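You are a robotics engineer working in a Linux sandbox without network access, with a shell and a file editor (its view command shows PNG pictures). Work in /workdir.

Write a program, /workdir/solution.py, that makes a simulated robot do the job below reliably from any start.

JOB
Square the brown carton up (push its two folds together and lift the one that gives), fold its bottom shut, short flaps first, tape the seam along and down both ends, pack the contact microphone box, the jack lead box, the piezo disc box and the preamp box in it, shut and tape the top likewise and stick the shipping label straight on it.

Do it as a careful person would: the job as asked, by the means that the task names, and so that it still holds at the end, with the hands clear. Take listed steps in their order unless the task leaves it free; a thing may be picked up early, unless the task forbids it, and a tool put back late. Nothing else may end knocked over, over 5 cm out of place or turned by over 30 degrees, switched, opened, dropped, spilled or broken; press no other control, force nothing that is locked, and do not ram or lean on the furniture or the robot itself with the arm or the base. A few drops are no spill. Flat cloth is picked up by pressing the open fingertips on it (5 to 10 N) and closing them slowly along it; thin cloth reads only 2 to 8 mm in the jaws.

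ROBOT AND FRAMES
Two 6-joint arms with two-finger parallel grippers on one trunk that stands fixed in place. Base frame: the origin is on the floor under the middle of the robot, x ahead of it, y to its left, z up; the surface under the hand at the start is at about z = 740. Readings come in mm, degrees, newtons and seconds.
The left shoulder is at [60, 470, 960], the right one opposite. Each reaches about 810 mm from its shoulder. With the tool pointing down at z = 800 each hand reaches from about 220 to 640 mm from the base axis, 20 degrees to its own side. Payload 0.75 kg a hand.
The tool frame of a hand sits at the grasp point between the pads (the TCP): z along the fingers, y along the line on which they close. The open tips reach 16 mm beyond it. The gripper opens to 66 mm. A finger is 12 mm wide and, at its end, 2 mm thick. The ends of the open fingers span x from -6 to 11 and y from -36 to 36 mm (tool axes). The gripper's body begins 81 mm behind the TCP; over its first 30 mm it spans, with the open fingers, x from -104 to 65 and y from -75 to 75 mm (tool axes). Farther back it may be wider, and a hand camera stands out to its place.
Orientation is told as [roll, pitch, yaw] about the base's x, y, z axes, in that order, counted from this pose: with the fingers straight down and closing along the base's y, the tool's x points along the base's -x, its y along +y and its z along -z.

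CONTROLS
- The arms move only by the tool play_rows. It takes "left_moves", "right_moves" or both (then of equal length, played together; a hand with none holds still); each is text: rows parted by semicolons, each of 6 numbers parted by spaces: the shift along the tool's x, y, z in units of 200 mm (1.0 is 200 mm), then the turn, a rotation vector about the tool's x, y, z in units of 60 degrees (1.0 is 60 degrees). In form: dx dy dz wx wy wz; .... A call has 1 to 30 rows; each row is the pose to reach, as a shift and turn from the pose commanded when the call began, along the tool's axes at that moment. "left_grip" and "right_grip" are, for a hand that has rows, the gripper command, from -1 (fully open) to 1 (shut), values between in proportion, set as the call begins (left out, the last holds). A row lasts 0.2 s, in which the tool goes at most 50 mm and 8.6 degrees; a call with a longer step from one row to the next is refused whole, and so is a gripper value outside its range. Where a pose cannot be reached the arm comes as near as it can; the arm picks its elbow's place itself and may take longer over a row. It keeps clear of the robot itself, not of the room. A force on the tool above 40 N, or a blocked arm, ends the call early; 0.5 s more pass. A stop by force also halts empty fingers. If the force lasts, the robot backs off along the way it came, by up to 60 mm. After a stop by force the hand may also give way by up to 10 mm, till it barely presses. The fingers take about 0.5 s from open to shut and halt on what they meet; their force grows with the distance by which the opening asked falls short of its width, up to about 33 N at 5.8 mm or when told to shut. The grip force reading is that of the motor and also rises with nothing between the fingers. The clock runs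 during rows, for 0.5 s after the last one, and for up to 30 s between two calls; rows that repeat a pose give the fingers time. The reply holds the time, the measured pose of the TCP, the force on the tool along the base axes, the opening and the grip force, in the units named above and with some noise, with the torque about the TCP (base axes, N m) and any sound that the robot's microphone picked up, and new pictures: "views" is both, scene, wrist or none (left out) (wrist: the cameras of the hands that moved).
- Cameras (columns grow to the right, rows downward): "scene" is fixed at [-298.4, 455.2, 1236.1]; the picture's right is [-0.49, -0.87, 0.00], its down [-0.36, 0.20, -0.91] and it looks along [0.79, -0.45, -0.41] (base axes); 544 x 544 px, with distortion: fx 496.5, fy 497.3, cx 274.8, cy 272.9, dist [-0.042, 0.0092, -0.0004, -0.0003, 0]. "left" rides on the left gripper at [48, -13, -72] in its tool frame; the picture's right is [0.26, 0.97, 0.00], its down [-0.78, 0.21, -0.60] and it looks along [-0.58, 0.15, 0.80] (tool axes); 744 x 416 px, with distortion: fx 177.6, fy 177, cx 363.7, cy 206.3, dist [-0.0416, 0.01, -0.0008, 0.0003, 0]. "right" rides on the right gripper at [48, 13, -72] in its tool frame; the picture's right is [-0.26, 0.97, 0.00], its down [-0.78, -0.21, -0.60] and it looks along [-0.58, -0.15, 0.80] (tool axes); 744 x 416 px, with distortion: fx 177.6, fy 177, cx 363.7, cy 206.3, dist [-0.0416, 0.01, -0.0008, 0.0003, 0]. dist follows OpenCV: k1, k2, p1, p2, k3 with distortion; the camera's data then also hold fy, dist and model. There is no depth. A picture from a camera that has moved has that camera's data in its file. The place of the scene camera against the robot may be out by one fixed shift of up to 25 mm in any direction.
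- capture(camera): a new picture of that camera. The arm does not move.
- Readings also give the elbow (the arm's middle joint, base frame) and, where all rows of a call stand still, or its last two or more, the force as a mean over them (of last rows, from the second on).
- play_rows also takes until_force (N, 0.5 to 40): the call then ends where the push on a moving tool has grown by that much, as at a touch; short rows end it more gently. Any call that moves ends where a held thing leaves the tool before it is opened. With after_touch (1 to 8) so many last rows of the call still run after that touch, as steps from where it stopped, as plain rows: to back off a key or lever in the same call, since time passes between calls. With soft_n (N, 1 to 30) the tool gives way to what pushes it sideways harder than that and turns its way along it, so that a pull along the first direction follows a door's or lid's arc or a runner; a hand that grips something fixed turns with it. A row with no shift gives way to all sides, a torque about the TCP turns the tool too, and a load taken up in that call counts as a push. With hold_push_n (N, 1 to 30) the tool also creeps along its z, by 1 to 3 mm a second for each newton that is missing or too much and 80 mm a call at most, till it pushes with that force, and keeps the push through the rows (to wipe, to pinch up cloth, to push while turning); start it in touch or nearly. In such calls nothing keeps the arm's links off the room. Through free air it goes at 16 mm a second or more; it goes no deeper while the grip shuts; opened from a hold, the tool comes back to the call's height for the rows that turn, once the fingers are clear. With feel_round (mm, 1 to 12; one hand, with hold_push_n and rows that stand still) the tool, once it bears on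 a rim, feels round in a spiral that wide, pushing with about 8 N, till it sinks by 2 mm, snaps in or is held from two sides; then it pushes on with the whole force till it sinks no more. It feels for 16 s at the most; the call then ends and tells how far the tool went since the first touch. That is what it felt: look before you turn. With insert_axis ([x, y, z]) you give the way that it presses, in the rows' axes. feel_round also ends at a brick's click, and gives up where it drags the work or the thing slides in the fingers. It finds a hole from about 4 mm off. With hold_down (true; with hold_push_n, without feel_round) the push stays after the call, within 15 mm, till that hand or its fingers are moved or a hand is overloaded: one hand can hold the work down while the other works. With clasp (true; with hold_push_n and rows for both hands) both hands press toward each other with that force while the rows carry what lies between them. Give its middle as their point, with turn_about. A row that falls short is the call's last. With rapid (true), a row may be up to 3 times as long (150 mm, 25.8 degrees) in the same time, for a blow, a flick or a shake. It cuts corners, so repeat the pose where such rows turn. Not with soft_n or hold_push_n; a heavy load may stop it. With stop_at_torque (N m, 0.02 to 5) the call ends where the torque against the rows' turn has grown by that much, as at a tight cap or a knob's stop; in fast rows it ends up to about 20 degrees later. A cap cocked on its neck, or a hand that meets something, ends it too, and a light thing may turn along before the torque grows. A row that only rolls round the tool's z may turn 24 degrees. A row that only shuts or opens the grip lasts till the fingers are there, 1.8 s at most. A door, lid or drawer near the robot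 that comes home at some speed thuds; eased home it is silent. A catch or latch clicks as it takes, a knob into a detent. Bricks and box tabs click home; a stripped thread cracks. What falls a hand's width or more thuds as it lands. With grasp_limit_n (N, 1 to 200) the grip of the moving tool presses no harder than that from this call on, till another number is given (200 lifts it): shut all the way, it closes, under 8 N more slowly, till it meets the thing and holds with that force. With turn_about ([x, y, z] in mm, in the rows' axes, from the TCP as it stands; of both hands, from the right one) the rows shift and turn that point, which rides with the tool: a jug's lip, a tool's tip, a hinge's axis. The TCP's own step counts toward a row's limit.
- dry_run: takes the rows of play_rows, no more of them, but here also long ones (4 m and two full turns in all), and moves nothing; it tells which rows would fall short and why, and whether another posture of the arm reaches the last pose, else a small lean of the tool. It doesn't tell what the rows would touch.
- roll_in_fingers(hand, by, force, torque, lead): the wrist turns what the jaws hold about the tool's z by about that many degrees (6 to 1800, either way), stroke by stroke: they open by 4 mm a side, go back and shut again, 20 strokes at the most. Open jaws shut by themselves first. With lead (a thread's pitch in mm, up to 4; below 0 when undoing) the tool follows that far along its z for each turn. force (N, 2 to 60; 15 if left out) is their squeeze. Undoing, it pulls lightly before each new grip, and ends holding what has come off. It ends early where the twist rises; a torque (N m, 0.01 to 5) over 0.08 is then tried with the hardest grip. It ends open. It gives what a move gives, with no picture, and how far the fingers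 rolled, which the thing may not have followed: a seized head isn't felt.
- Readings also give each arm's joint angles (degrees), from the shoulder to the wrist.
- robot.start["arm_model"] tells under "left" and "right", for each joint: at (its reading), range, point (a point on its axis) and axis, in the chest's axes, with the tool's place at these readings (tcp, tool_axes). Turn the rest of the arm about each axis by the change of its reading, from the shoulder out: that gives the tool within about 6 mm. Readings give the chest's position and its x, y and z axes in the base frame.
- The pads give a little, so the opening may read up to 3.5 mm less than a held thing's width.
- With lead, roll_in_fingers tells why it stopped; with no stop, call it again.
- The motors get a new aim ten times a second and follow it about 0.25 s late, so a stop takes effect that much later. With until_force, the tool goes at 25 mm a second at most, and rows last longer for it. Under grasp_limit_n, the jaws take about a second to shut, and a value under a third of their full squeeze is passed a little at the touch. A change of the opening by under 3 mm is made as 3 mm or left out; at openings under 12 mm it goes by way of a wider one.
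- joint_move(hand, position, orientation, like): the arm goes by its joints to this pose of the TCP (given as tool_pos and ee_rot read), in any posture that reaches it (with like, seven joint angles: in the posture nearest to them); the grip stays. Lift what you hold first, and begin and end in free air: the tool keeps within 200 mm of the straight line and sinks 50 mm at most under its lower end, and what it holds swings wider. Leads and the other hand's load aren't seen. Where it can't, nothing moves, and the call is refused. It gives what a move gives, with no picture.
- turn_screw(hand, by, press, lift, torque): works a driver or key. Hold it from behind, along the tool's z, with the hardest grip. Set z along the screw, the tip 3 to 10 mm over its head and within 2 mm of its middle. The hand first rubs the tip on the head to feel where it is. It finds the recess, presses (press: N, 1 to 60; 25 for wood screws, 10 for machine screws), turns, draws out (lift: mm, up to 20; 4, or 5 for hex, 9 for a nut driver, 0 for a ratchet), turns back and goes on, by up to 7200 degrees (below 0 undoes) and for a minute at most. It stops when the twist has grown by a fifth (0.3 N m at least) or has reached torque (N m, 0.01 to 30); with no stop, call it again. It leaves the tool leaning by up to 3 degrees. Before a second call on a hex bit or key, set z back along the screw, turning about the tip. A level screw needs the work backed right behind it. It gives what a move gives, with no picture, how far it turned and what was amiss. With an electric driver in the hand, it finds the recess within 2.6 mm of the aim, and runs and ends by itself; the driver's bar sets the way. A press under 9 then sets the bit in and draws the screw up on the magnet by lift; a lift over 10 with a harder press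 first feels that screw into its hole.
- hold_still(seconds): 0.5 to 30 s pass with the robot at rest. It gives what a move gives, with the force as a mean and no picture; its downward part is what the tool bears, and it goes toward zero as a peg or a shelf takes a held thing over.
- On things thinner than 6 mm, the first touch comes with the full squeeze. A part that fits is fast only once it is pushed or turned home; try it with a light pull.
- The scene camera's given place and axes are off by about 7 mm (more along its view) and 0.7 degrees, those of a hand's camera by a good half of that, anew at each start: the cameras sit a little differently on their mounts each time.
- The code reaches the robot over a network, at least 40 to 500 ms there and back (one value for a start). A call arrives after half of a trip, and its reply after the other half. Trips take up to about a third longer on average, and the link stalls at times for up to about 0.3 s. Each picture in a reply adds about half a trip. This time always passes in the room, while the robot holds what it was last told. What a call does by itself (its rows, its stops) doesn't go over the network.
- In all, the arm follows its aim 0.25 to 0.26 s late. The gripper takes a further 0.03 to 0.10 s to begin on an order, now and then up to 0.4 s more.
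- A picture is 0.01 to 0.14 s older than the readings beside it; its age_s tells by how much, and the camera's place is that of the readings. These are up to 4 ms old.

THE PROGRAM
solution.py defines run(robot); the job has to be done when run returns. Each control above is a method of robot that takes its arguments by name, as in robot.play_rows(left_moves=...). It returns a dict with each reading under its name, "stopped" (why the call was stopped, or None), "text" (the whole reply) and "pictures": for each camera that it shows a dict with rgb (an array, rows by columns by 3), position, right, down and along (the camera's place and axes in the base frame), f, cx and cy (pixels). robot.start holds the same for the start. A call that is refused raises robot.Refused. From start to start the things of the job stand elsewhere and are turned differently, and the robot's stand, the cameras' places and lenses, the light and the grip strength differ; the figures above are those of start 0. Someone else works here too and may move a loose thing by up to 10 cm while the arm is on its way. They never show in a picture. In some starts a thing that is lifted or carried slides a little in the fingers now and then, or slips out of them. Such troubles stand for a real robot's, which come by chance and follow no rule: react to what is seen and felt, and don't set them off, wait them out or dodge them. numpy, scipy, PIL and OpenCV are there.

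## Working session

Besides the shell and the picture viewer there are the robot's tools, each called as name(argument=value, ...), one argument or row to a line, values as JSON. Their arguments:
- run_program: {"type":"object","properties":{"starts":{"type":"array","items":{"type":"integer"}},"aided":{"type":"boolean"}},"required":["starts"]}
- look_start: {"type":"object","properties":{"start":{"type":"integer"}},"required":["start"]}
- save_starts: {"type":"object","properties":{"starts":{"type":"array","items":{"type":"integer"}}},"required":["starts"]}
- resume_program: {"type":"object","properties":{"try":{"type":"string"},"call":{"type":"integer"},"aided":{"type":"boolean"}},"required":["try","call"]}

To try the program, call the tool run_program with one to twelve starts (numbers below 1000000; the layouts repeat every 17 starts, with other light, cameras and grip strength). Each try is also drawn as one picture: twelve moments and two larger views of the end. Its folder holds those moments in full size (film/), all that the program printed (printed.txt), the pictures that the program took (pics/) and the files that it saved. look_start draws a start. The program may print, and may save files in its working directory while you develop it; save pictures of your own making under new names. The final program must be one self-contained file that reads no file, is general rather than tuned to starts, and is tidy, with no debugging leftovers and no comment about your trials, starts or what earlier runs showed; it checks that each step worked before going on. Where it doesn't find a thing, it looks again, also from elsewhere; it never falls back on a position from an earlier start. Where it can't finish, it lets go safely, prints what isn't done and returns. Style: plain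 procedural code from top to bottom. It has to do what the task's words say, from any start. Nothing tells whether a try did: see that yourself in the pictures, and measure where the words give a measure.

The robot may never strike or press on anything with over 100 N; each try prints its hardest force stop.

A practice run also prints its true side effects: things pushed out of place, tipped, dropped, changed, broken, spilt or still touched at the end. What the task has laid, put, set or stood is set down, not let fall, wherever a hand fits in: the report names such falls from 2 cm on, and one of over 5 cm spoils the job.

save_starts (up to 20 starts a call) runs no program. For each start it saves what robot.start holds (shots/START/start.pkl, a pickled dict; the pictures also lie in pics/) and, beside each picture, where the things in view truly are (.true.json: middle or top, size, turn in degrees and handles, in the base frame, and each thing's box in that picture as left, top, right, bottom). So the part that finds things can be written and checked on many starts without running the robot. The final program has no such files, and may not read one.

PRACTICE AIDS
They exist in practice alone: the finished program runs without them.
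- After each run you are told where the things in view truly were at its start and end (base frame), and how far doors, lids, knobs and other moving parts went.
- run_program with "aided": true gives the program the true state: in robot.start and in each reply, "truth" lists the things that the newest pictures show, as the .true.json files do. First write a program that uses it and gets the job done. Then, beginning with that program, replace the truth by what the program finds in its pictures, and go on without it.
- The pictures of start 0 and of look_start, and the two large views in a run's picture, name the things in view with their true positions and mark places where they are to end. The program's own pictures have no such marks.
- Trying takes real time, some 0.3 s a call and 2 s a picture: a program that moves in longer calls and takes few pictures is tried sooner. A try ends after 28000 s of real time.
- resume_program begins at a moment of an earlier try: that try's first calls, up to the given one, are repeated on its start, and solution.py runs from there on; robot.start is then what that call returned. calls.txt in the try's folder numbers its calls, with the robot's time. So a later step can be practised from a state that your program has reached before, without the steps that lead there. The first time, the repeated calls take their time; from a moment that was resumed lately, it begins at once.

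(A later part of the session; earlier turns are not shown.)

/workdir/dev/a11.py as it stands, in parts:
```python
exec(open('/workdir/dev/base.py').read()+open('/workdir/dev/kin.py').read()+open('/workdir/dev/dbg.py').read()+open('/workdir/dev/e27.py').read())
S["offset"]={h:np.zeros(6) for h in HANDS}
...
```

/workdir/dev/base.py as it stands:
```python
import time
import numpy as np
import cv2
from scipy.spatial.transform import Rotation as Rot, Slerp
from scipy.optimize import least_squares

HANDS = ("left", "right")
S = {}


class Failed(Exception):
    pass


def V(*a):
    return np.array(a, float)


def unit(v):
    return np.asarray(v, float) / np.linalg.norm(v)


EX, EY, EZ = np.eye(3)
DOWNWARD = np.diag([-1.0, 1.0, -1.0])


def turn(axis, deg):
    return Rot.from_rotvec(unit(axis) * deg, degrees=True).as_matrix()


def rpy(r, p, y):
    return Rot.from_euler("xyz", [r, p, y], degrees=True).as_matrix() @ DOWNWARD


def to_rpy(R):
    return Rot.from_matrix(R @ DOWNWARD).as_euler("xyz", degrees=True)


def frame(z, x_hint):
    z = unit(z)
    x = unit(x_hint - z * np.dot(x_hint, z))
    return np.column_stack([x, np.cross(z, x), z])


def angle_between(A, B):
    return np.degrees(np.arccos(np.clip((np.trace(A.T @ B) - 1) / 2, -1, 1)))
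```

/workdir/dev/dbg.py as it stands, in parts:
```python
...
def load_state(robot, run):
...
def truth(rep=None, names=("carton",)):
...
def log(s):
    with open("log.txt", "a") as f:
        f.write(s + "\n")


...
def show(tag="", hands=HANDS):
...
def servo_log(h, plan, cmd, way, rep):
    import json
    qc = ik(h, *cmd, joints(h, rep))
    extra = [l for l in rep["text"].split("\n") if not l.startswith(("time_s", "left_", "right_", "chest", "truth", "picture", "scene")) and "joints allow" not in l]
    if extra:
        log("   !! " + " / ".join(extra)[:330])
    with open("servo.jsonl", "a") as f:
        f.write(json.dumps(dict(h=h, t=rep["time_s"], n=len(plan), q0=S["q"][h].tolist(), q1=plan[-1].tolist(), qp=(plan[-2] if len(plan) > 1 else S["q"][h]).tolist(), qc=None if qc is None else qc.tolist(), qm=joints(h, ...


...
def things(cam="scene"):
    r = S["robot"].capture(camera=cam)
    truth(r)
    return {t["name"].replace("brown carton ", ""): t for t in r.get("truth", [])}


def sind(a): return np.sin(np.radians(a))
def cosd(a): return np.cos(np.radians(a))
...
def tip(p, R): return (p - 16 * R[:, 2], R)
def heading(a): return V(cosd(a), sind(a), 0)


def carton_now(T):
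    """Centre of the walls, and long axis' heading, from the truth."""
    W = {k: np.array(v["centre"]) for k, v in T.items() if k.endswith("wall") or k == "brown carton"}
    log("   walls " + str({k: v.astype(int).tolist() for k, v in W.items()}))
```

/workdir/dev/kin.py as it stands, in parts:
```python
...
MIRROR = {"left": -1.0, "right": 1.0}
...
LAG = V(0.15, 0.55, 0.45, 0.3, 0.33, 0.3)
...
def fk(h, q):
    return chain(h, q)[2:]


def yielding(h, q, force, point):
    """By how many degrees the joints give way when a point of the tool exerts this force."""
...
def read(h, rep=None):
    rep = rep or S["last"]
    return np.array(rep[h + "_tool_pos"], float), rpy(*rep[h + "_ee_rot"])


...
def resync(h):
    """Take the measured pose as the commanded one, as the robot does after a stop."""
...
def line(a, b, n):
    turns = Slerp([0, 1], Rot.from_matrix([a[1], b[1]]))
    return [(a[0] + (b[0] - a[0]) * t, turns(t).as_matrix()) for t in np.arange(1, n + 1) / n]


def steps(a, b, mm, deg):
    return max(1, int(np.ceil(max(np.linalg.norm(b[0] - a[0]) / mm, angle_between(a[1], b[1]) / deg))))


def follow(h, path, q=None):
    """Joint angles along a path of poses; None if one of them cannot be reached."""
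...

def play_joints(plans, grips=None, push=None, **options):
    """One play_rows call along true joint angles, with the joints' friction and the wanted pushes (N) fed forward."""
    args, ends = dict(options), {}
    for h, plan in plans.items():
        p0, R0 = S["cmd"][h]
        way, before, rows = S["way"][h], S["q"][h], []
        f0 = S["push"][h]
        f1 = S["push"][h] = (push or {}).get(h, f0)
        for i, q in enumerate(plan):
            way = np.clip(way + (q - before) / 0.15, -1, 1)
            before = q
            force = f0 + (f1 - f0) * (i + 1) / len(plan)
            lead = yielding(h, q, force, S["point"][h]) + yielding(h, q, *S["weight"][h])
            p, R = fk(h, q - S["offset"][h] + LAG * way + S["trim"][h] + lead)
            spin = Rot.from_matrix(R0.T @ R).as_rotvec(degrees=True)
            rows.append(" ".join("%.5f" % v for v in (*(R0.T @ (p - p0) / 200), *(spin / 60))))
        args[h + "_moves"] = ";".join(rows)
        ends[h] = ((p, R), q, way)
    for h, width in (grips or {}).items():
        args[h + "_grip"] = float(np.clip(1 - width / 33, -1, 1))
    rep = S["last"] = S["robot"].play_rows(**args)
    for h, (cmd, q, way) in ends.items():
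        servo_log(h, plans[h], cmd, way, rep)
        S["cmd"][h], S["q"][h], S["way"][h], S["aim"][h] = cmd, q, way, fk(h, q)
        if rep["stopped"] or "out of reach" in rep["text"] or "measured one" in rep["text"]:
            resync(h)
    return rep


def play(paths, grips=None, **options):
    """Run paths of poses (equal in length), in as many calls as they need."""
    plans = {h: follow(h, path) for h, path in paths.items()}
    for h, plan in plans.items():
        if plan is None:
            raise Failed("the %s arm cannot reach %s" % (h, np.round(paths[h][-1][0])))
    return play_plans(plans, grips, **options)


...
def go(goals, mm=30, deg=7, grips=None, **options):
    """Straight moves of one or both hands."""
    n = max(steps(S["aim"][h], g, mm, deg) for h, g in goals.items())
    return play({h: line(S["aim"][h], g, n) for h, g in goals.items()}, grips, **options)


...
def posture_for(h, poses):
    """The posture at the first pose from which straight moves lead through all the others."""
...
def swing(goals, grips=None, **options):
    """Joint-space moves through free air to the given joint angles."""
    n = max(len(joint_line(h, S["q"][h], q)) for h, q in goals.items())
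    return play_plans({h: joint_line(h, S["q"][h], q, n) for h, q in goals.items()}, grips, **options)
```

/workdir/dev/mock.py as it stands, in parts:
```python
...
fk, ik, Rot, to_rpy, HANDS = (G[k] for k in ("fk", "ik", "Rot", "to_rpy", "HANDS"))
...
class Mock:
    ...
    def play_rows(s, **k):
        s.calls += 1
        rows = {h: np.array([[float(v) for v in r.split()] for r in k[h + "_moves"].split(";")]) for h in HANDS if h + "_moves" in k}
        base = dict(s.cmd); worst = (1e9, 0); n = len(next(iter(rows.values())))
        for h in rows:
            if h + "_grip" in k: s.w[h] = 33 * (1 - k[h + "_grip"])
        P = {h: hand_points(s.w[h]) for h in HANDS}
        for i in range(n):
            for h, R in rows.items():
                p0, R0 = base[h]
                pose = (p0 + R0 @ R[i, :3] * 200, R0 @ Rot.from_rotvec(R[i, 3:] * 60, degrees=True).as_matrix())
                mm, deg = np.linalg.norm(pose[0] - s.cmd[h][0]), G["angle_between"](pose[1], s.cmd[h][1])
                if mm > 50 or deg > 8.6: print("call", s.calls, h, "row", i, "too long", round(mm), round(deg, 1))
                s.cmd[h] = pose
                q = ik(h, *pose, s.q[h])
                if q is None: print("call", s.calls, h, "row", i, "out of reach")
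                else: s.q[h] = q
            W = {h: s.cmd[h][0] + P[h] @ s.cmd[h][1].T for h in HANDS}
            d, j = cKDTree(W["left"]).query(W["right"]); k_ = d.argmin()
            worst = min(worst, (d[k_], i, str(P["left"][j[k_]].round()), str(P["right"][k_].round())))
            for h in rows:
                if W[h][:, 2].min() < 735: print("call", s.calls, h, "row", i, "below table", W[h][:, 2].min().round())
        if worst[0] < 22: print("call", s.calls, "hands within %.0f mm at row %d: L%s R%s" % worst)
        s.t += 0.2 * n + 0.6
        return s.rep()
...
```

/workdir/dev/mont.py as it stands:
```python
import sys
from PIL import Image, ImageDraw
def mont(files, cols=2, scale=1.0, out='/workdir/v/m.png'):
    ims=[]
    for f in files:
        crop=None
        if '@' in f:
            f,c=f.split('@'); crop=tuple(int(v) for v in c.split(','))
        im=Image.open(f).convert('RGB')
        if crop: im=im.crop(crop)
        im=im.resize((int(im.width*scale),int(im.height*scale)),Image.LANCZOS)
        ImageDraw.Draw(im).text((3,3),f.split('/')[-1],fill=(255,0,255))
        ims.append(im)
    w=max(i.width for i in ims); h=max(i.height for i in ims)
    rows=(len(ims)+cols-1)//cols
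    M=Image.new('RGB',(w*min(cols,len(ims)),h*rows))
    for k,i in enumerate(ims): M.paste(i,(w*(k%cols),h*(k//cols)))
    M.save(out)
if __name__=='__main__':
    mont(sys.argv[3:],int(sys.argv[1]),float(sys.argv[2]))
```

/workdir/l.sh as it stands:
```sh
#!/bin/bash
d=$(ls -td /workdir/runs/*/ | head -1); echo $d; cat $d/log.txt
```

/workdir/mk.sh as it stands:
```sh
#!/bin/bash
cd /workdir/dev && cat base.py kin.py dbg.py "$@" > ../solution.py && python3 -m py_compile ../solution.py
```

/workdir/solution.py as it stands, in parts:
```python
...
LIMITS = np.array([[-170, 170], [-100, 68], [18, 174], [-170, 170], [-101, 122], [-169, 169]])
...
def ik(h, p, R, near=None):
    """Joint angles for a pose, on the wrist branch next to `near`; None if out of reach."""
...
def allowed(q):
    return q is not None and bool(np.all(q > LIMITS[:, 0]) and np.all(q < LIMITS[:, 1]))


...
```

View /workdir/v/m.png

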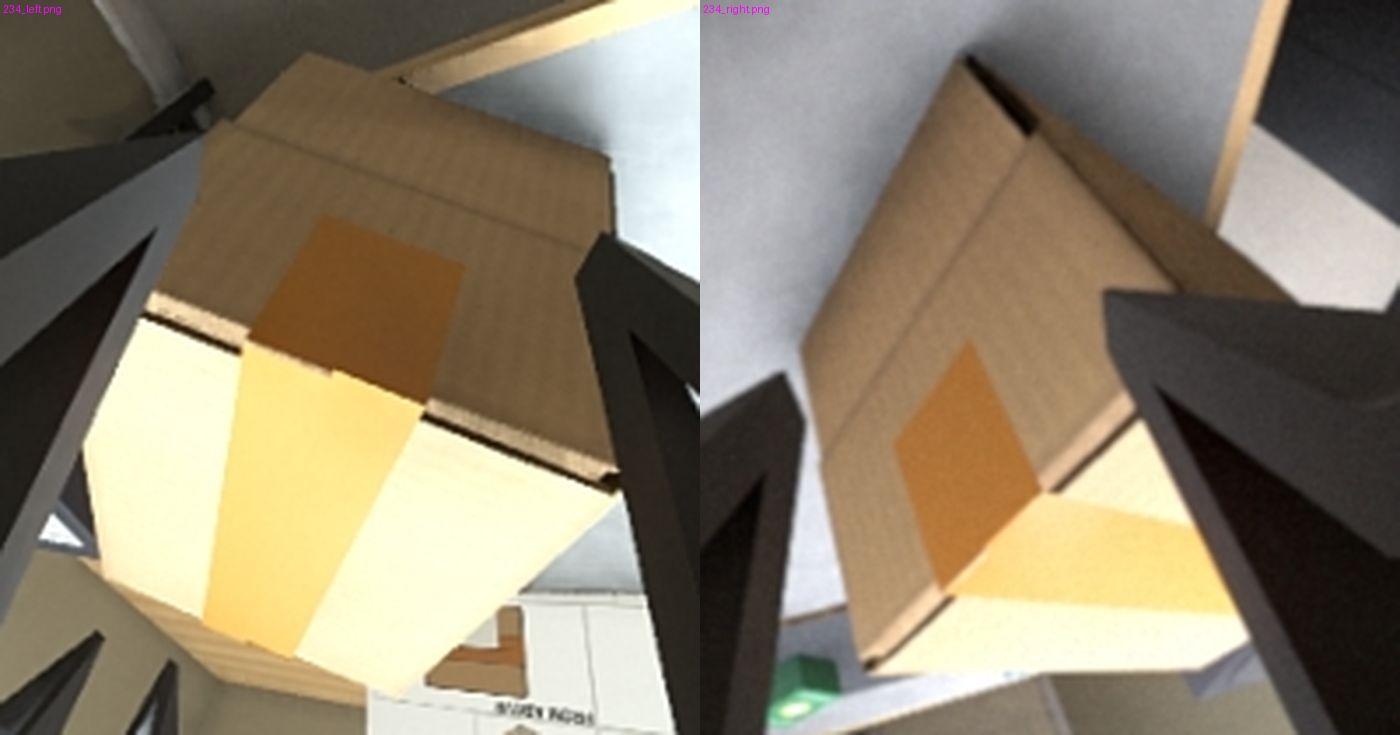

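```bash
cd /workdir
cat > dev/e32.py <<'EOF'
def clasp(h, c, phi, rho, gap=0, sense=1, bias=0):
    u = heading(phi)
    w, k = -MIRROR[h] * u, turn(u, sense * rho) @ EZ
    p = 30 * cosd(rho) + bias * sind(rho)
    R = frame(-w * cosd(p) - k * sind(p), k)
    return tip(c + w * (108.5 + gap + 6 * abs(sind(p))), R)

def run(robot):
    load_state(robot, "045_start2")
    c0, c1, c2, c3 = V(389, -20, 864), V(410, 0, 905), V(420, 10, 905), V(420, 10, 789)
    best = None
    for sense in (1, -1):
        keys = lambda h: [clasp(h, c0, 141, 0, 40), clasp(h, c0, 141, 0), clasp(h, c1, 120, 0)] + [clasp(h, c1, 120, r, 0, sense) for r in range(15, 181, 15)] + [clasp(h, c3, 130, 180, 0, sense), clasp(h, c3, 130, 180, 40, sense)]
        try:
            qs = {h: posture_for(h, keys(h)) for h in HANDS}
        except Failed as e:
            log("%s %s" % (sense, e)); continue
        for h in HANDS:
            K = keys(h); path = [K[0]]
            for a, b in zip(K, K[1:]): path += line(a, b, steps(a, b, 25, 8))
            Q = np.array(follow(h, path, qs[h]))
            log("%s %s start %s end %s min %s max %s step %s" % (sense, h, Q[0].round(), Q[-1].round(), Q.min(0).round(), Q.max(0).round(), np.abs(np.diff(Q, axis=0)).max(0).round()))
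EOF
./mk.sh e32.py && python3 dev/mock.py 045 323.7; cat /tmp/mock/log.txt
```

```text
state /workdir/runs/045_start2/state_00323.7.pkl time 323.7
mock ok: 0 calls, t=324
1 the left arm has no posture for [260.  84. 872.]
-1 the left arm has no posture for [260.  84. 872.]
```

```bash
cd /workdir && cat > dev/a12.py <<'EOF'
import runpy, numpy as np
G = runpy.run_path("/workdir/solution.py"); globals().update(G)
def clasp(h, c, phi, rho, gap=0, sense=1, bias=0, up=1):
    u = heading(phi)
    w, k = -MIRROR[h] * u, turn(u, sense * rho) @ EZ
    p = 30 * cosd(rho) + bias * sind(rho)
    R = frame(-w * cosd(p) - k * sind(p), up * k)
    return tip(c + w * (108.5 + gap + 6 * abs(sind(p))), R)
c0, c1, c2, c3 = V(389, -20, 864), V(410, 0, 905), V(420, 10, 905), V(420, 10, 789)
for phi in (95, 120):
 for h in HANDS:
  for sense in (1, -1):
   for up in (1, -1):
    K = [clasp(h, c0, 141, 0, 40, 1, 0, up), clasp(h, c0, 141, 0, 0, 1, 0, up), clasp(h, c1, phi, 0, 0, 1, 0, up)] + [clasp(h, c1, phi, r, 0, sense, 0, up) for r in range(15, 181, 15)] + [clasp(h, c3, 130, 180, 0, sense, 0, up), clasp(h, c3, 130, 180, 40, sense, 0, up)]
    path = [K[0]]
    for a, b in zip(K, K[1:]): path += line(a, b, steps(a, b, 10, 3))
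    q = ik(h, *K[0])
    if q is None: print("oor"); continue
    for b in (q, q * V(1, 1, 1, 1, -1, 1) + V(0, 0, 0, 180, 0, 180)):
        Q = [(b + 180) % 360 - 180]
        for p in path: Q.append(ik(h, *p, Q[-1]))
        Q = np.array(Q)
        ok = all(allowed(x) for x in Q)
        if ok or 1: print(phi, h, "sense", sense, "up", up, "OK " if ok else "no ", "min", Q.min(0).round()[3:], "max", Q.max(0).round()[3:], "step", np.abs(np.diff(Q, axis=0)).max().round()) if ok else None
EOF
python3 dev/a12.py
```

```text
oor
oor
oor
oor
oor
oor
oor
oor
```

```bash
cd /workdir && cat > dev/a12.py <<'EOF'
import runpy, numpy as np
G = runpy.run_path("/workdir/solution.py"); globals().update(G)
def clasp(h, c, phi, rho, gap=0, sense=1, bias=0, up=1, P=38):
    v = heading(phi - 90)
    w, k = -MIRROR[h] * v, turn(v, sense * rho) @ EZ
    p = P * cosd(rho) + bias * sind(rho)
    R = frame(-w * cosd(p) - k * sind(p), up * k)
    return tip(c + w * (78.5 + gap + 6 * abs(sind(p))), R)
c0, c1, c3 = V(389, -20, 850), V(400, -10, 915), V(410, 0, 803)
for phi in (150, 165, 180):
 for h in HANDS:
  for sense in (1, -1):
   for up in (1, -1):
    K = [clasp(h, c0, 141, 0, 15, 1, 0, up), clasp(h, c0, 141, 0, 0, 1, 0, up), clasp(h, c1, phi, 0, 0, 1, 0, up)] + [clasp(h, c1, phi, r, 0, sense, 0, up) for r in range(15, 181, 15)] + [clasp(h, c3, 140, 180, 0, sense, 0, up), clasp(h, c3, 140, 180, 15, sense, 0, up)]
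    path = [K[0]]
    for a, b in zip(K, K[1:]): path += line(a, b, steps(a, b, 10, 3))
    q = ik(h, *K[0])
    if q is None: print("oor"); continue
    for b in (q, q * V(1, 1, 1, 1, -1, 1) + V(0, 0, 0, 180, 0, 180)):
        Q = [(b + 180) % 360 - 180]
        for p in path:
            x = ik(h, *p, Q[-1])
            if x is None: break
            Q.append(x)
        if x is None: print(phi, h, "oor at", len(Q), len(path)); continue
        Q = np.array(Q)
        ok = all(allowed(x) for x in Q)
        if ok: print(phi, h, "sense", sense, "up", up, "min", Q.min(0).round()[2:], "max", Q.max(0).round()[2:], "step", np.abs(np.diff(Q, axis=0)).max().round())
EOF
python3 dev/a12.py
```

```text
165 left sense 1 up 1 min [  41. -130.  -91. -109.] max [109. -72. -47.  75.] step 6.0
165 left sense 1 up -1 min [  41.   50.   47. -109.] max [109. 108.  91.  75.] step 6.0
165 left sense -1 up 1 min [  41.   50.   47. -112.] max [109. 108.  91.  75.] step 6.0
165 left sense -1 up -1 min [  41. -130.  -91. -112.] max [109. -72. -47.  75.] step 6.0
180 left sense 1 up 1 min [  41. -130.  -89. -109.] max [123. -47. -32.  76.] step 8.0
180 left sense 1 up -1 min [  41.   50.   32. -109.] max [123. 133.  89.  76.] step 8.0
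180 left sense -1 up 1 min [  41.   50.   32. -113.] max [123. 133.  89.  76.] step 8.0
180 left sense -1 up -1 min [  41. -130.  -89. -113.] max [123. -47. -32.  76.] step 8.0
```

```bash
cd /workdir && sed -i 's/        if ok: print(phi, h/        if h == "right" and sense == 1: print(ok, phi, h/' dev/a12.py && python3 dev/a12.py
```

```text
False 150 right sense 1 up 1 min [ 124. -259.    6.   -9.] max [ 136. -143.   73.  241.] step 22.0
False 150 right sense 1 up 1 min [124. -79. -73. 171.] max [136.  37.  -6. 421.] step 22.0
False 150 right sense 1 up -1 min [ 124. -259.    6.  171.] max [ 136. -143.   73.  421.] step 22.0
False 150 right sense 1 up -1 min [124. -79. -73.  -9.] max [136.  37.  -6. 241.] step 22.0
False 165 right sense 1 up 1 min [ 113. -281.   15.   -9.] max [ 134. -167.   73.  254.] step 17.0
False 165 right sense 1 up 1 min [ 113. -101.  -73.  171.] max [134.  13. -15. 434.] step 17.0
False 165 right sense 1 up -1 min [ 113. -281.   15.  171.] max [ 134. -167.   73.  434.] step 17.0
False 165 right sense 1 up -1 min [ 113. -101.  -73.   -9.] max [134.  13. -15. 254.] step 17.0
False 180 right sense 1 up 1 min [  95. -293.   16.   -9.] max [ 134. -167.   79.  254.] step 15.0
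False 180 right sense 1 up 1 min [  95. -113.  -79.  171.] max [134.  13. -16. 434.] step 15.0
False 180 right sense 1 up -1 min [  95. -293.   16.  171.] max [ 134. -167.   79.  434.] step 15.0
False 180 right sense 1 up -1 min [  95. -113.  -79.   -9.] max [134.  13. -16. 254.] step 15.0
```

```bash
cd /workdir && sed -i 's/if h == "right" and sense == 1/if h == "right" and sense == -1/' dev/a12.py && python3 dev/a12.py
```

```text
False 150 right sense -1 up 1 min [ 124. -259.    6. -187.] max [ 136. -143.   73.   61.] step 22.0
False 150 right sense -1 up 1 min [124. -79. -73.  -7.] max [136.  37.  -6. 241.] step 22.0
False 150 right sense -1 up -1 min [ 124. -259.    6.   -7.] max [ 136. -143.   73.  241.] step 22.0
False 150 right sense -1 up -1 min [ 124.  -79.  -73. -187.] max [136.  37.  -6.  61.] step 22.0
False 165 right sense -1 up 1 min [ 113. -281.   15. -187.] max [ 134. -167.   73.   74.] step 17.0
False 165 right sense -1 up 1 min [ 113. -101.  -73.   -7.] max [134.  13. -15. 254.] step 17.0
False 165 right sense -1 up -1 min [ 113. -281.   15.   -7.] max [ 134. -167.   73.  254.] step 17.0
False 165 right sense -1 up -1 min [ 113. -101.  -73. -187.] max [134.  13. -15.  74.] step 17.0
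False 180 right sense -1 up 1 min [  95. -293.   16. -187.] max [ 134. -167.   79.   74.] step 15.0
False 180 right sense -1 up 1 min [  95. -113.  -79.   -7.] max [134.  13. -16. 254.] step 15.0
False 180 right sense -1 up -1 min [  95. -293.   16.   -7.] max [ 134. -167.   79.  254.] step 15.0
False 180 right sense -1 up -1 min [  95. -113.  -79. -187.] max [134.  13. -16.  74.] step 15.0
```

```bash
cd /workdir && cat > dev/a12.py <<'EOF'
import runpy, numpy as np
G = runpy.run_path("/workdir/solution.py"); globals().update(G)
def clasp(h, c, phi, rho, gap=0, sense=1, bias=0, up=1, P=35):
    v = heading(phi)
    w, k = -MIRROR[h] * v, turn(v, sense * rho) @ EZ
    p = P * cosd(rho) + bias * sind(rho)
    R = frame(-w * cosd(p) - k * sind(p), up * k)
    return tip(c + w * (108.5 + gap + 6 * abs(sind(p))), R)
c0, c1, c3 = V(389, -20, 853), V(400, -10, 912), V(410, 0, 800)
for phi in (90, 105, 118):
 for h in HANDS:
  for sense in (1, -1):
   for up in (1, -1):
    K = [clasp(h, c0, 118, 0, 25, 1, 0, up), clasp(h, c0, 118, 0, 0, 1, 0, up), clasp(h, c1, phi, 0, 0, 1, 0, up)] + [clasp(h, c1, phi, r, 0, sense, 0, up) for r in range(15, 181, 15)] + [clasp(h, c3, 120, 180, 0, sense, 0, up), clasp(h, c3, 120, 180, 15, sense, 0, up)]
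    path = [K[0]]
    for a, b in zip(K, K[1:]): path += line(a, b, steps(a, b, 10, 3))
    q = ik(h, *K[0])
    if q is None: print("oor"); continue
    for b in (q, q * V(1, 1, 1, 1, -1, 1) + V(0, 0, 0, 180, 0, 180)):
        Q = [(b + 180) % 360 - 180]
        for p in path:
            x = ik(h, *p, Q[-1])
            if x is None: break
            Q.append(x)
        if x is None: print(phi, h, "oor at", len(Q), len(path)); continue
        Q = np.array(Q)
        ok = all(allowed(x) for x in Q)
        if ok: print(phi, h, "sense", sense, "up", up, "min", Q.min(0).round()[2:], "max", Q.max(0).round()[2:], "step", np.abs(np.diff(Q, axis=0)).max().round())
EOF
python3 dev/a12.py
```

```text
90 left sense 1 up 1 min [  98. -109.  -80. -166.] max [136. -20. -24.  67.] step 12.0
90 left sense 1 up -1 min [  98.   71.   24. -166.] max [136. 160.  80.  67.] step 12.0
90 right sense 1 up 1 min [  64. -124.  -82. -121.] max [129. -55. -40.  65.] step 5.0
90 right sense 1 up -1 min [  64.   56.   40. -121.] max [129. 125.  82.  65.] step 5.0
90 right sense -1 up 1 min [  64.   56.   40. -120.] max [129. 125.  82.  65.] step 5.0
90 right sense -1 up -1 min [  64. -124.  -82. -120.] max [129. -55. -40.  65.] step 5.0
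105 left sense 1 up 1 min [ 117.  -93.  -75. -166.] max [137. -16. -23.  62.] step 9.0
105 left sense 1 up -1 min [ 117.   87.   23. -166.] max [137. 164.  75.  62.] step 9.0
105 right sense 1 up 1 min [  64. -124.  -94. -121.] max [112. -78. -55.  67.] step 4.0
105 right sense 1 up -1 min [  64.   56.   55. -121.] max [112. 102.  94.  67.] step 4.0
105 right sense -1 up 1 min [  64.   56.   55. -119.] max [112. 102.  94.  67.] step 4.0
105 right sense -1 up -1 min [  64. -124.  -94. -119.] max [112. -78. -55.  67.] step 4.0
118 left sense 1 up 1 min [ 128.  -68.  -75. -166.] max [139.  23. -14.  41.] step 11.0
118 right sense 1 up -1 min [  43.   55.   68. -121.] max [ 94.  88. 108.  69.] step 4.0
118 right sense -1 up 1 min [  43.   55.   68. -119.] max [ 94.  88. 108.  69.] step 4.0
```

```bash
cd /workdir && cat > dev/e32.py <<'EOF'
def clasp(h, c, phi, rho, gap=0, slope=None):
    u = heading(phi)
    w, k = -MIRROR[h] * u, turn(u, rho) @ EZ
    p = (slope or {"left": 35, "right": 45}[h]) * cosd(rho)
    R = frame(-w * cosd(p) - k * sind(p), k)
    return tip(c - 10 * k + w * (108.5 + gap + 6 * abs(sind(p))), R)

def run(robot):
    load_state(robot, "045_start2")
    for h in HANDS:
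        S["point"][h] = V(0, 0, 16); S["trim"][h] = np.zeros(6)
    keys = np.array([(389, -20, 864, 132, 0), (400, -15, 880, 120, 0), (410, -10, 920, 95, 0)] + [(410, -10, 920, 95, r) for r in range(30, 181, 30)] + [(405, -20, 830, 120, 180), (400, -26, 800, 135, 180), (400, -26, 786, 135, 180)], float)
    at = lambda h, k, gap=0: clasp(h, k[:3], k[3], k[4], gap)
    def high(h): p, R = at(h, keys[0], 15); return p + V(0, 0, 70) + (V(0, -30, 0) if h == "right" else 0), R
    path = lambda h: [high(h), at(h, keys[0], 15)] + [at(h, k) for k in keys]
    go({h: (S["aim"][h][0] + V(-20, -40 * MIRROR[h], 60), S["aim"][h][1]) for h in HANDS}, grips={h: 66 for h in HANDS})
    qs = {h: posture_for(h, path(h)) for h in HANDS}; log(str(qs))
    swing(qs); show("swung")
    go({h: at(h, keys[0], 15) for h in HANDS}, mm=15, views="scene"); show("near"); truth()
    push = lambda phi, f: {h: MIRROR[h] * f * heading(phi) for h in HANDS}
    go({h: at(h, keys[0]) for h in HANDS}, mm=4)
    play({h: [at(h, keys[0])] * 5 for h in HANDS}, push=push(132, 12), views="scene"); show("clasp"); truth()
    for a, b in zip(keys, keys[1:]):
        n = max(steps(at(h, a), at(h, b), 12, 4) for h in HANDS)
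        play({h: [at(h, a + (b - a) * t) for t in np.arange(1, n + 1) / n] for h in HANDS}, push=push(b[3], 12), views="scene"); show(str(b)); truth()
    play({h: [at(h, keys[-1])] * 3 for h in HANDS}, push=push(135, 0))
    go({h: at(h, keys[-1], 15) for h in HANDS}, mm=8, views="both"); show("free"); truth()
    carton_now(things())
EOF
./mk.sh e32.py && python3 dev/mock.py 045 323.7; grep -v '!!\|truth' /tmp/mock/log.txt | head -5
```

```text
state /workdir/runs/045_start2/state_00323.7.pkl time 323.7Traceback (most recent call last):
  File "/workdir/dev/mock.py", line 69, in <module>
    G["run"](robot)
    ~~~~~~~~^^^^^^^
  File "/workdir/solution.py", line 394, in run
    qs = {h: posture_for(h, path(h)) for h in HANDS}; log(str(qs))
             ~~~~~~~~~~~^^^^^^^^^^^^
  File "/workdir/solution.py", line 257, in posture_for
    raise Failed("the %s arm has no posture for %s" % (h, np.round(poses[0][0])))
<run_path>.Failed: the left arm has no posture for [295.  84. 933.]
```

```bash
cd /workdir && cat >> dev/dbg.py <<'EOF'


def why(h, poses):
    path = [poses[0]]
    for a, b in zip(poses, poses[1:]):
        path += line(a, b, steps(a, b, 10, 3))
    q = ik(h, *poses[0])
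    if q is None:
        return print(h, "first pose out of reach")
    for b in (q, q * V(1, 1, 1, 1, -1, 1) + V(0, 0, 0, 180, 0, 180)):
        Q = [(b + 180) % 360 - 180]
        for p in path:
            x = ik(h, *p, Q[-1])
            if x is None:
                print(h, "out of reach at", p[0].round()); break
            Q.append(x)
        Q = np.array(Q)
        print(h, all(allowed(x) for x in Q), "min", Q.min(0).round(), "max", Q.max(0).round(), "step", np.abs(np.diff(Q, axis=0)).max().round())
EOF
sed -i 's/^    qs = {h: posture_for(h, path(h)) for h in HANDS}; log(str(qs))/    [why(h, path(h)) for h in HANDS]\n&/' dev/e32.py && ./mk.sh e32.py && python3 dev/mock.py 045 323.7 2>&1 | head -5
```

```text
state /workdir/runs/045_start2/state_00323.7.pkl time 323.7
left False min [  24.    3.  104. -285.   16.  -50.] max [  65.   33.  133. -120.   76.  251.] step 14.0
left False min [  24.    3.  104. -105.  -76.  130.] max [ 65.  33. 133.  60. -16. 431.] step 14.0
right False min [19. 12. 40. 42. 35. 68.] max [ 30.  65. 125. 120.  98. 264.] step 7.0
right True min [  19.   12.   40. -138.  -98. -112.] max [ 30.  65. 125. -60. -35.  84.] step 7.0
```

```bash
cd /workdir && cat > dev/a12.py <<'EOF'
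import runpy, numpy as np
G = runpy.run_path("/workdir/solution.py"); globals().update(G)
def clasp(h, c, phi, rho, gap, sense, up, P, bias):
    v = heading(phi)
    w, k = -MIRROR[h] * v, turn(v, sense * rho) @ EZ
    p = P * cosd(rho) + bias * sind(rho)
    R = frame(-w * cosd(p) - k * sind(p), up * k)
    return tip(c - 10 * k + w * (108.5 + gap + 6 * abs(sind(p))), R)
for phi in (90, 100, 110):
 keys = np.array([(389, -20, 864, 132, 0), (400, -15, 880, 120, 0), (410, -10, 920, phi, 0)] + [(410, -10, 920, phi, r) for r in range(15, 181, 15)] + [(405, -20, 830, 120, 180), (400, -26, 800, 135, 180), (400, -26, 786, 135, 180)], float)
 for h, P in (("left", 25), ("left", 35), ("right", 45)):
  for sense in (1, -1):
   for up in (1, -1):
    K = [clasp(h, k[:3], k[3], k[4], 0, sense, up, P, 0) for k in keys]
    path = [K[0]]
    for a, b in zip(K, K[1:]): path += line(a, b, steps(a, b, 10, 3))
    q = ik(h, *K[0])
    for b in (q, q * V(1, 1, 1, 1, -1, 1) + V(0, 0, 0, 180, 0, 180)):
        Q = [(b + 180) % 360 - 180]
        for p in path: Q.append(ik(h, *p, Q[-1]))
        Q = np.array(Q)
        margin = min((Q - LIMITS[:, 0]).min(), (LIMITS[:, 1] - Q)[:, 2:].min())
        if margin > -25: print(phi, h, P, "sense", sense, "up", up, "margin %.0f" % margin, "min", Q.min(0).round()[2:], "max", Q.max(0).round()[2:], "step", np.abs(np.diff(Q, axis=0)).max().round())
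EOF
python3 dev/a12.py
```

```text
90 left 25 sense -1 up -1 margin -20 min [  99.  -98.  -79. -189.] max [135.  26. -38.  52.] step 10.0
90 right 45 sense 1 up 1 margin 8 min [  40. -138.  -93. -112.] max [130. -50. -29.  86.] step 8.0
90 right 45 sense 1 up -1 margin 22 min [  40.   42.   29. -112.] max [130. 130.  93.  86.] step 8.0
90 right 45 sense -1 up 1 margin 22 min [  40.   42.   30. -114.] max [127. 128.  93.  82.] step 7.0
90 right 45 sense -1 up -1 margin 8 min [  40. -138.  -93. -114.] max [127. -52. -30.  82.] step 7.0
100 left 25 sense -1 up -1 margin -20 min [ 113.  -86.  -74. -189.] max [135.  26. -37.  45.] step 10.0
100 right 45 sense 1 up 1 margin 8 min [  40. -138.  -93. -112.] max [120. -69. -41.  82.] step 7.0
100 right 45 sense 1 up -1 margin 22 min [  40.   42.   41. -112.] max [120. 111.  93.  82.] step 7.0
100 right 45 sense -1 up 1 margin 22 min [  40.   42.   41. -114.] max [117. 111.  93.  79.] step 7.0
100 right 45 sense -1 up -1 margin 8 min [  40. -138.  -93. -114.] max [117. -69. -41.  79.] step 7.0
110 left 25 sense -1 up -1 margin -20 min [ 124.  -70.  -72. -189.] max [136.  26. -34.  33.] step 8.0
110 right 45 sense 1 up 1 margin -1 min [  40. -138. -102. -112.] max [108. -83. -52.  79.] step 7.0
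110 right 45 sense 1 up -1 margin 20 min [  40.   42.   52. -112.] max [108.  97. 102.  79.] step 7.0
110 right 45 sense -1 up 1 margin 17 min [  40.   42.   52. -114.] max [105.  97. 105.  77.] step 7.0
110 right 45 sense -1 up -1 margin -4 min [  40. -138. -105. -114.] max [105. -83. -52.  77.] step 7.0
```

```bash
cd /workdir && cat > dev/a12.py <<'EOF'
import runpy, numpy as np
G = runpy.run_path("/workdir/solution.py"); globals().update(G)
def clasp(h, c, phi, rho, gap, sense, up, P, tau):
    v = heading(phi)
    w, k = -MIRROR[h] * v, turn(v, sense * rho + tau) @ EZ
    p = P * cosd(rho)
    R = frame(-w * cosd(p) - k * sind(p), up * k)
    return tip(c + w * (108.5 + gap + 6 * abs(sind(p))), R)
for phi in (100,):
 keys = np.array([(389, -20, 854, 138, 0), (400, -15, 880, 120, 0), (410, -10, 910, phi, 0)] + [(410, -10, 910, phi, r) for r in range(15, 181, 15)] + [(405, -20, 830, 120, 180), (400, -26, 810, 135, 180), (400, -26, 796, 135, 180)], float)
 for h, P in (("left", 35), ("right", 40)):
  for sense in (1, -1):
   for up in (1, -1):
    for tau in (-40, -25, -10, 10, 25, 40):
     K = [clasp(h, k[:3], k[3], k[4], 0, sense, up, P, tau) for k in keys]
     path = [K[0]]
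     for a, b in zip(K, K[1:]): path += line(a, b, steps(a, b, 10, 3))
     q = ik(h, *K[0])
     if q is None: continue
     for b in (q, q * V(1, 1, 1, 1, -1, 1) + V(0, 0, 0, 180, 0, 180)):
        Q = [(b + 180) % 360 - 180]
        for p in path:
            Q.append(ik(h, *p, Q[-1]))
            if Q[-1] is None: break
        if Q[-1] is None: continue
        Q = np.array(Q)
        margin = min((Q - LIMITS[:, 0])[:, 3:].min(), (LIMITS[:, 1] - Q)[:, 2:].min())
        if margin > 5: print(phi, h, P, "sense", sense, "up", up, "tau", tau, "margin %.0f" % margin, "min", Q.min(0).round()[2:], "max", Q.max(0).round()[2:], "step", np.abs(np.diff(Q, axis=0)).max().round(), "q2", Q[:,1].max().round())
EOF
python3 dev/a12.py
```

```text
100 left 35 sense 1 up 1 tau 25 margin 17 min [ 103. -104.  -80. -152.] max [132.   3. -28.  90.] step 12.0 q2 36.0
100 left 35 sense 1 up 1 tau 40 margin 17 min [ 100. -104.  -84. -127.] max [134. -16. -39. 101.] step 10.0 q2 39.0
100 left 35 sense 1 up -1 tau -40 margin 18 min [118. -79. -79. -84.] max [135.  83. -26. 151.] step 12.0 q2 37.0
100 left 35 sense 1 up -1 tau 40 margin 6 min [ 100.   76.   39. -127.] max [134. 164.  84. 101.] step 10.0 q2 39.0
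100 left 35 sense -1 up 1 tau -40 margin 18 min [118. -79. -79. -74.] max [135.  83. -26. 151.] step 12.0 q2 37.0
100 left 35 sense -1 up 1 tau 40 margin 6 min [ 100.   76.   39. -127.] max [134. 164.  84. 101.] step 10.0 q2 39.0
100 left 35 sense -1 up -1 tau 25 margin 21 min [ 103. -104.  -80. -147.] max [132.   3. -28.  90.] step 12.0 q2 36.0
100 left 35 sense -1 up -1 tau 40 margin 17 min [ 100. -104.  -84. -127.] max [134. -16. -39. 101.] step 10.0 q2 39.0
100 right 40 sense 1 up 1 tau -25 margin 16 min [  64. -124.  -85. -145.] max [123. -56. -39.  37.] step 6.0 q2 56.0
100 right 40 sense 1 up 1 tau -10 margin 10 min [  48. -131.  -91. -125.] max [120. -66. -43.  61.] step 7.0 q2 62.0
100 right 40 sense 1 up -1 tau -25 margin 24 min [  64.   56.   39. -145.] max [123. 124.  85.  37.] step 6.0 q2 56.0
100 right 40 sense 1 up -1 tau -10 margin 31 min [  48.   49.   43. -125.] max [120. 114.  91.  61.] step 7.0 q2 62.0
100 right 40 sense -1 up 1 tau -25 margin 18 min [  64.   56.   39. -151.] max [123. 124.  85.  37.] step 6.0 q2 56.0
100 right 40 sense -1 up 1 tau -10 margin 31 min [  48.   49.   43. -129.] max [120. 114.  91.  61.] step 7.0 q2 62.0
100 right 40 sense -1 up -1 tau -25 margin 16 min [  64. -124.  -85. -151.] max [123. -56. -39.  37.] step 6.0 q2 56.0
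100 right 40 sense -1 up -1 tau -10 margin 10 min [  48. -131.  -91. -129.] max [120. -66. -43.  61.] step 7.0 q2 62.0
```

```bash
cd /workdir && python3 - <<'EOF'
s=open('dev/e32.py').read()
s=s.replace('''def clasp(h, c, phi, rho, gap=0, slope=None):
    u = heading(phi)
    w, k = -MIRROR[h] * u, turn(u, rho) @ EZ
    p = (slope or {"left": 35, "right": 45}[h]) * cosd(rho)
    R = frame(-w * cosd(p) - k * sind(p), k)
    return tip(c - 10 * k + w''','''def clasp(h, c, phi, rho, gap=0):
    u = heading(phi)
    w, k = -MIRROR[h] * u, turn(u, rho + {"left": 30, "right": -25}[h]) @ EZ
    p = {"left": 35, "right": 40}[h] * cosd(rho)
    R = frame(-w * cosd(p) - k * sind(p), k)
    return tip(c - 14 * turn(u, rho) @ EZ + w''').replace("864, 132, 0","864, 141, 0").replace("push(132","push(141")
open('dev/e32.py','w').write(s)
EOF
./mk.sh e32.py && python3 dev/mock.py 045 323.7 2>&1 | tail -12; sed -i '/why(h, path/d' dev/e32.py; ./mk.sh e32.py
```

```text
state /workdir/runs/045_start2/state_00323.7.pkl time 323.7
left False min [  23.    5.   96. -290.   19.   27.] max [  62.   39.  136. -170.   84.  279.] step 9.0
left True min [  23.    5.   96. -110.  -84. -153.] max [ 62.  39. 136.  10. -19.  99.] step 9.0
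right False min [20. 12. 54. 53. 34. 33.] max [ 31.  56. 129. 130.  91. 223.] step 7.0
right True min [  20.   12.   54. -127.  -91. -147.] max [ 31.  56. 129. -50. -34.  43.] step 7.0
mock ok: 19 calls, t=364
```

resume_program(
  try="045_start2",
  call=183,
  aided=true,
)

```text
start 2: the program crashed; ended at 339 s after 8 calls; force stops 0; side effects: none; picture: runs/046_start2/film.png
truly, at the start (base frame, mm): contact microphone box middle [626.0, 345.0, 767.0], turned 122.0 degrees; brown carton inside top [432.0, 85.0, 818.0], turned -90.0 degrees; jack lead box middle [378.0, 418.0, 765.0], turned 158.0 degrees; piezo disc box middle [503.0, 290.0, 763.0], turned -22.0 degrees; preamp box middle [370.0, 242.0, 762.0], turned 78.0 degrees; shipping label middle [504.0, -426.0, 815.0], turned -98.0 degrees; brown carton back bottom flap middle [388.0, -65.0, 751.0], turned to 0.0 degrees (shut 90.0, open 0.0); brown carton front bottom flap middle [388.0, 85.0, 742.0], turned to 0.0 degrees (shut 90.0, open 0.0); brown carton left bottom flap middle [392.0, 115.0, 748.0], turned to 0.0 degrees (shut 90.0, open 0.0); order board middle [503.0, 354.0, 744.0], turned -93.0 degrees; brown carton back wall middle [475.0, -65.0, 751.0], turned to 178.0 degrees (shut 90.0, open 0.0); brown carton left wall middle [475.0, 115.0, 748.0], turned to 2.0 degrees (shut 90.0, open 0.0); brown carton left top flap middle [557.0, 115.0, 748.0], turned to 0.0 degrees (shut 90.0, open 0.0); brown carton back top flap middle [561.0, -65.0, 751.0], turned to 0.0 degrees (shut 90.0, open 0.0); brown carton front top flap middle [561.0, 85.0, 742.0], turned to 0.0 degrees (shut 90.0, open 0.0); red tape gun middle [498.0, -258.0, 769.0], turned 6.0 degrees
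truly, at the end (base frame, mm): brown carton middle [330.0, -69.0, 864.0], turned -39.0 degrees; contact microphone box middle [626.0, 345.0, 767.0], turned 122.0 degrees; brown carton inside top [379.0, -10.0, 906.0], turned -39.0 degrees; jack lead box middle [378.0, 418.0, 765.0], turned 158.0 degrees; piezo disc box middle [503.0, 290.0, 763.0], turned -22.0 degrees; preamp box middle [365.0, 241.0, 762.0], turned 78.0 degrees; shipping label middle [504.0, -426.0, 815.0], turned -98.0 degrees; brown carton left wall middle [295.0, 59.0, 864.0], turned to 91.2 degrees (shut 90.0, open 0.0); brown carton right wall middle [460.0, -76.0, 864.0], turned to 91.2 degrees (shut 90.0, open 0.0); brown carton left bottom flap middle [325.0, 36.0, 908.0], turned to 90.3 degrees (shut 90.0, open 0.0); brown carton right top flap middle [460.0, -76.0, 782.0], turned to 0.9 degrees (shut 90.0, open 0.0); brown carton right bottom flap middle [430.0, -53.0, 907.0], turned to 91.9 degrees (shut 90.0, open 0.0); brown carton back bottom flap middle [401.0, 23.0, 912.0], turned to 90.3 degrees (shut 90.0, open 0.0); brown carton front bottom flap middle [354.0, -39.0, 912.0], turned to 90.3 degrees (shut 90.0, open 0.0); brown carton back wall middle [425.0, 52.0, 864.0], turned to 88.8 degrees (shut 90.0, open 0.0); brown carton front top flap middle [331.0, -68.0, 778.0], turned to 1.4 degrees (shut 90.0, open 0.0)
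truly, parts that move: brown carton back bottom flap turns from 90 (shut) to 0 (open) degrees: 0 at the start, 0 to 90.4 on the way, 90.3 at the end; brown carton front bottom flap turns from 90 (shut) to 0 (open) degrees: 0 at the start, 0 to 90.3 on the way, 90.3 at the end; brown carton left bottom flap turns from 90 (shut) to 0 (open) degrees: 0 at the start, 0 to 90.9 on the way, 90.3 at the end; brown carton back wall turns from 90 (shut) to 0 (open) degrees: 178 at the start, 88.8 to 178 on the way, 88.8 at the end; brown carton left wall turns from 90 (shut) to 0 (open) degrees: 2 at the start, 2 to 91.3 on the way, 91.2 at the end; brown carton left top flap turns from 90 (shut) to 0 (open) degrees: 0 at the start, 0 to 0 on the way, 0 at the end; brown carton back top flap turns from 90 (shut) to 0 (open) degrees: 0 at the start, 0 to 0.4 on the way, 0.4 at the end; brown carton front top flap turns from 90 (shut) to 0 (open) degrees: 0 at the start, 0 to 1.4 on the way, 1.4 at the end
state /workdir/runs/045_start2/state_00323.7.pkl time 324.0
Traceback (most recent call last):
  File "solution.py", line 420, in run
    play({h: [at(h, a + (b - a) * t) for t in np.arange(1, n + 1) / n] for h in HANDS}, push=push(b[3], 12), views="scene"); show(str(b)); truth()
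    ~~~~^^^^^^^^^^^^^^^^^^^^^^^^^^^^^^^^^^^^^^^^^^^^^^^^^^^^^^^^^^^^^^^^^^^^^^^^^^^^^^^^^^^^^^^^^^^^^^^^^^^^^^^^^^^^^^^^^^^
  File "solution.py", line 204, in play
    return play_plans(plans, grips, **options)
  File "solution.py", line 212, in play_plans
    rep = play_joints({h: plan[i:i + size] for h, plan in plans.items()}, grips, **part)
  File "solution.py", line 189, in play_joints
    rep = S["last"] = S["robot"].play_rows(**args)
                      ~~~~~~~~~~~~~~~~~~~~^^^^^^^^
Refused: row 1 steps farther than a row can; nothing moved
```

```bash
cd /workdir && ./l.sh | cut -c1-200; D=$(ls -td runs/*/ | head -1); python3 dev/mont.py 4 0.8 $(ls $D/pics/*scene.png | sed -n '2,13p' | sed 's/$/@50,100,500,480/')
```

```text
/workdir/runs/046_start2/
{'left': array([  62.25336237,    5.08829769,  133.86779938,   10.38646926,
        -19.407839  , -152.66290697]), 'right': array([  20.11254846,   47.64206609,   56.25475803, -127.15994813,
        -90.88930821, -139.18763465])}
swung t=334.5  | l [283,72,927] off [0,0,-1] F [0,0,4] w 65.9 | r [496,-141,929] off [1,0,0] F [-3,-1,1] w 65.9
   !! left hand out of reach, approached as far as the arm can: row 5 (row 5: the arm would meet the robot's body; short by 4.0 mm and 0.0 degrees)
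   !! left hand out of reach, approached as far as the arm can: row 5 (row 5: the arm would meet the robot's body; short by 4.0 mm and 0.0 degrees)
near t=336.1  | l [283,71,873] off [0,0,0] F [2,-2,4] w 65.9 | r [494,-114,872] off [0,0,0] F [-12,-5,2] w 65.9
   truth: Kb=90 Kt=0 Kw=89 brown carton [341, -79, 864] yaw -39.0 tilt 90 fb=90 lb=90 lw=91 rb=92 rw=91
   !! left hand out of reach, approached as far as the arm can: row 1 (row 1: the arm would meet the robot's body; short by 5.0 mm and 0.0 degrees)
   !! left hand out of reach, approached as far as the arm can: row 1 (row 1: the arm would meet the robot's body; short by 5.0 mm and 0.0 degrees)
   !! left hand out of reach, approached as far as the arm can: row 1 (row 1: the arm would meet the robot's body; short by 24.0 mm and 1.0 degrees)
   !! left hand out of reach, approached as far as the arm can: row 1 (row 1: the arm would meet the robot's body; short by 24.0 mm and 1.0 degrees)
clasp t=337.7  | l [283,71,871] off [0,0,0] F [-1,1,3] w 65.9 | r [474,-90,858] off [0,0,0] F [6,3,0] w 65.9
   truth: Kb=90 Kt=0 Kw=89 brown carton [331, -69, 864] yaw -39.0 tilt 90 fb=90 lb=90 lw=91 rb=92 rw=91
   !! left hand out of reach, approached as far as the arm can: row 1 (row 1: the arm would meet the robot's body; short by 24.0 mm and 3.0 degrees)
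   !! left hand out of reach, approached as far as the arm can: row 1 (row 1: the arm would meet the robot's body; short by 24.0 mm and 3.0 degrees)
[400. -15. 880. 120.   0.] t=338.6  | l [282,71,871] off [0,0,0] F [-1,2,3] w 65.9 | r [472,-102,855] off [0,0,0] F [13,5,-5] w 65.9
   truth: Kb=90 Kt=0 Kw=89 brown carton [330, -69, 864] yaw -39.0 tilt 90 fb=90 lb=90 lw=91 rb=92 rw=91
```

View /workdir/v/m.png

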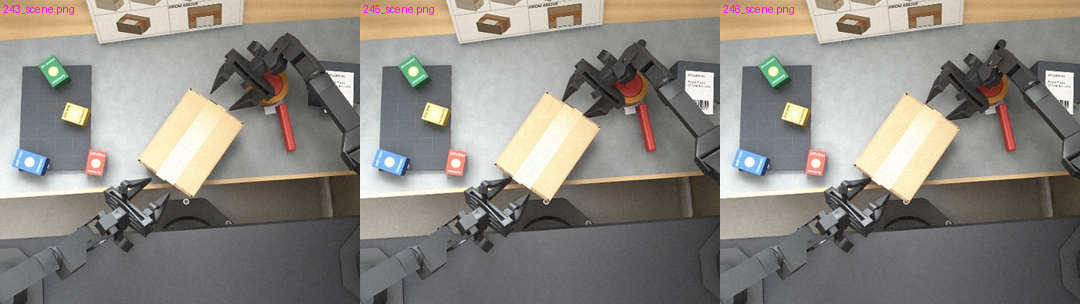

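```bash
cd /workdir && python3 - <<'EOF'
s=open('dev/kin.py').read()
a=s.index("def play_joints"); b=s.index("def play(paths")
s=s[:a]+'''def play_joints(plans, grips=None, push=None, **options):
    """One play_rows call along true joint angles, with the joints' friction and the wanted pushes (N) fed forward."""
    args, poses, ways = dict(options), {}, {}
    for h, plan in plans.items():
        way, before, poses[h] = S["way"][h], S["q"][h], [S["cmd"][h]]
        f0 = S["push"][h]
        f1 = S["push"][h] = (push or {}).get(h, f0)
        for i, q in enumerate(plan):
            way = ways[h] = np.clip(way + (q - before) / 0.15, -1, 1)
            before = q
            force = f0 + (f1 - f0) * (i + 1) / len(plan)
            lead = yielding(h, q, force, S["point"][h]) + yielding(h, q, *S["weight"][h])
            poses[h].append(fk(h, q - S["offset"][h] + LAG * way + S["trim"][h] + lead))
    parts = np.max([[steps(a, b, 48, 8.3) for a, b in zip(ps, ps[1:])] for ps in poses.values()], axis=0)
    for h, ps in poses.items():
        p0, R0 = ps[0]
        rows = [(*(R0.T @ (p - p0) / 200), *(Rot.from_matrix(R0.T @ R).as_rotvec(degrees=True) / 60))
                for a, b, n in zip(ps, ps[1:], parts) for p, R in line(a, b, n)]
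        args[h + "_moves"] = ";".join(" ".join("%.5f" % v for v in row) for row in rows)
    for h, width in (grips or {}).items():
        args[h + "_grip"] = float(np.clip(1 - width / 33, -1, 1))
    rep = S["last"] = S["robot"].play_rows(**args)
    for h, plan in plans.items():
        servo_log(h, plan, poses[h][-1], ways[h], rep)
        S["cmd"][h], S["q"][h], S["way"][h], S["aim"][h] = poses[h][-1], plan[-1], ways[h], fk(h, plan[-1])
        if rep["stopped"] or "out of reach" in rep["text"] or "measured one" in rep["text"]:
            resync(h)
    return rep


'''+s[b:]
open('dev/kin.py','w').write(s)
s=open('dev/mock.py').read()
s=s.replace('''                if W[h][:, 2].min() < 735''','''                gap = np.maximum(W[h][:, 0] - 175, W[h][:, 2] - 838).min()
                if gap < 12: print("call", s.calls, h, "row", i, "near the body", gap.round())
                if W[h][:, 2].min() < 735''')
s=s.replace("G = runpy.run_path","G = runpy.run_path")
open('dev/mock.py','w').write(s)
s=open('dev/dbg.py').read()
s=s.replace('''    if extra:
        log(''','''    if any(extra) and extra != S.get("said"):
        S["said"] = extra
        log(''')
open('dev/dbg.py','w').write(s)
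EOF
./mk.sh e32.py && python3 dev/mock.py 045 323.7 2>&1 | tail -12;  sed -i 's/p = {"left": 35, "right": 40}\[h\] \* cosd(rho)/p = {"left": 45, "right": 40}[h] * cosd(rho)/; s/{"left": 30, "right": -25}/{"left": 35, "right": -25}/' dev/e32.py; sed -i 's/^    qs = {h: posture_for(h, path(h)) for h in HANDS}; log(str(qs))/    [why(h, path(h)) for h in HANDS]\n&/' dev/e32.py; ./mk.sh e32.py && python3 dev/mock.py 045 323.7 2>&1 | tail -12
```

```text
call 4 left row 5 near the body -15.0
call 5 left row 0 near the body -12.0
call 5 left row 1 near the body -10.0
call 5 left row 2 near the body -8.0
call 5 left row 3 near the body -8.0
call 6 left row 0 near the body -6.0
call 6 left row 1 near the body -3.0
call 6 left row 2 near the body 0.0
call 6 left row 3 near the body 2.0
call 6 left row 4 near the body 4.0
call 7 left row 0 near the body 10.0
mock ok: 19 calls, t=364
left True min [  23.    4.   86. -122.  -88. -119.] max [ 56.  42. 133. -26. -13. 113.] step 10.0
right False min [20. 12. 54. 53. 34. 33.] max [ 31.  56. 129. 130.  91. 223.] step 7.0
right True min [  20.   12.   54. -127.  -91. -147.] max [ 31.  56. 129. -50. -34.  43.] step 7.0
call 4 left row 3 near the body 12.0
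call 4 left row 4 near the body 5.0
call 4 left row 5 near the body -2.0
call 5 left row 0 near the body 3.0
call 5 left row 1 near the body 5.0
call 5 left row 2 near the body 5.0
call 5 left row 3 near the body 8.0
call 6 left row 0 near the body 11.0
mock ok: 19 calls, t=365
```

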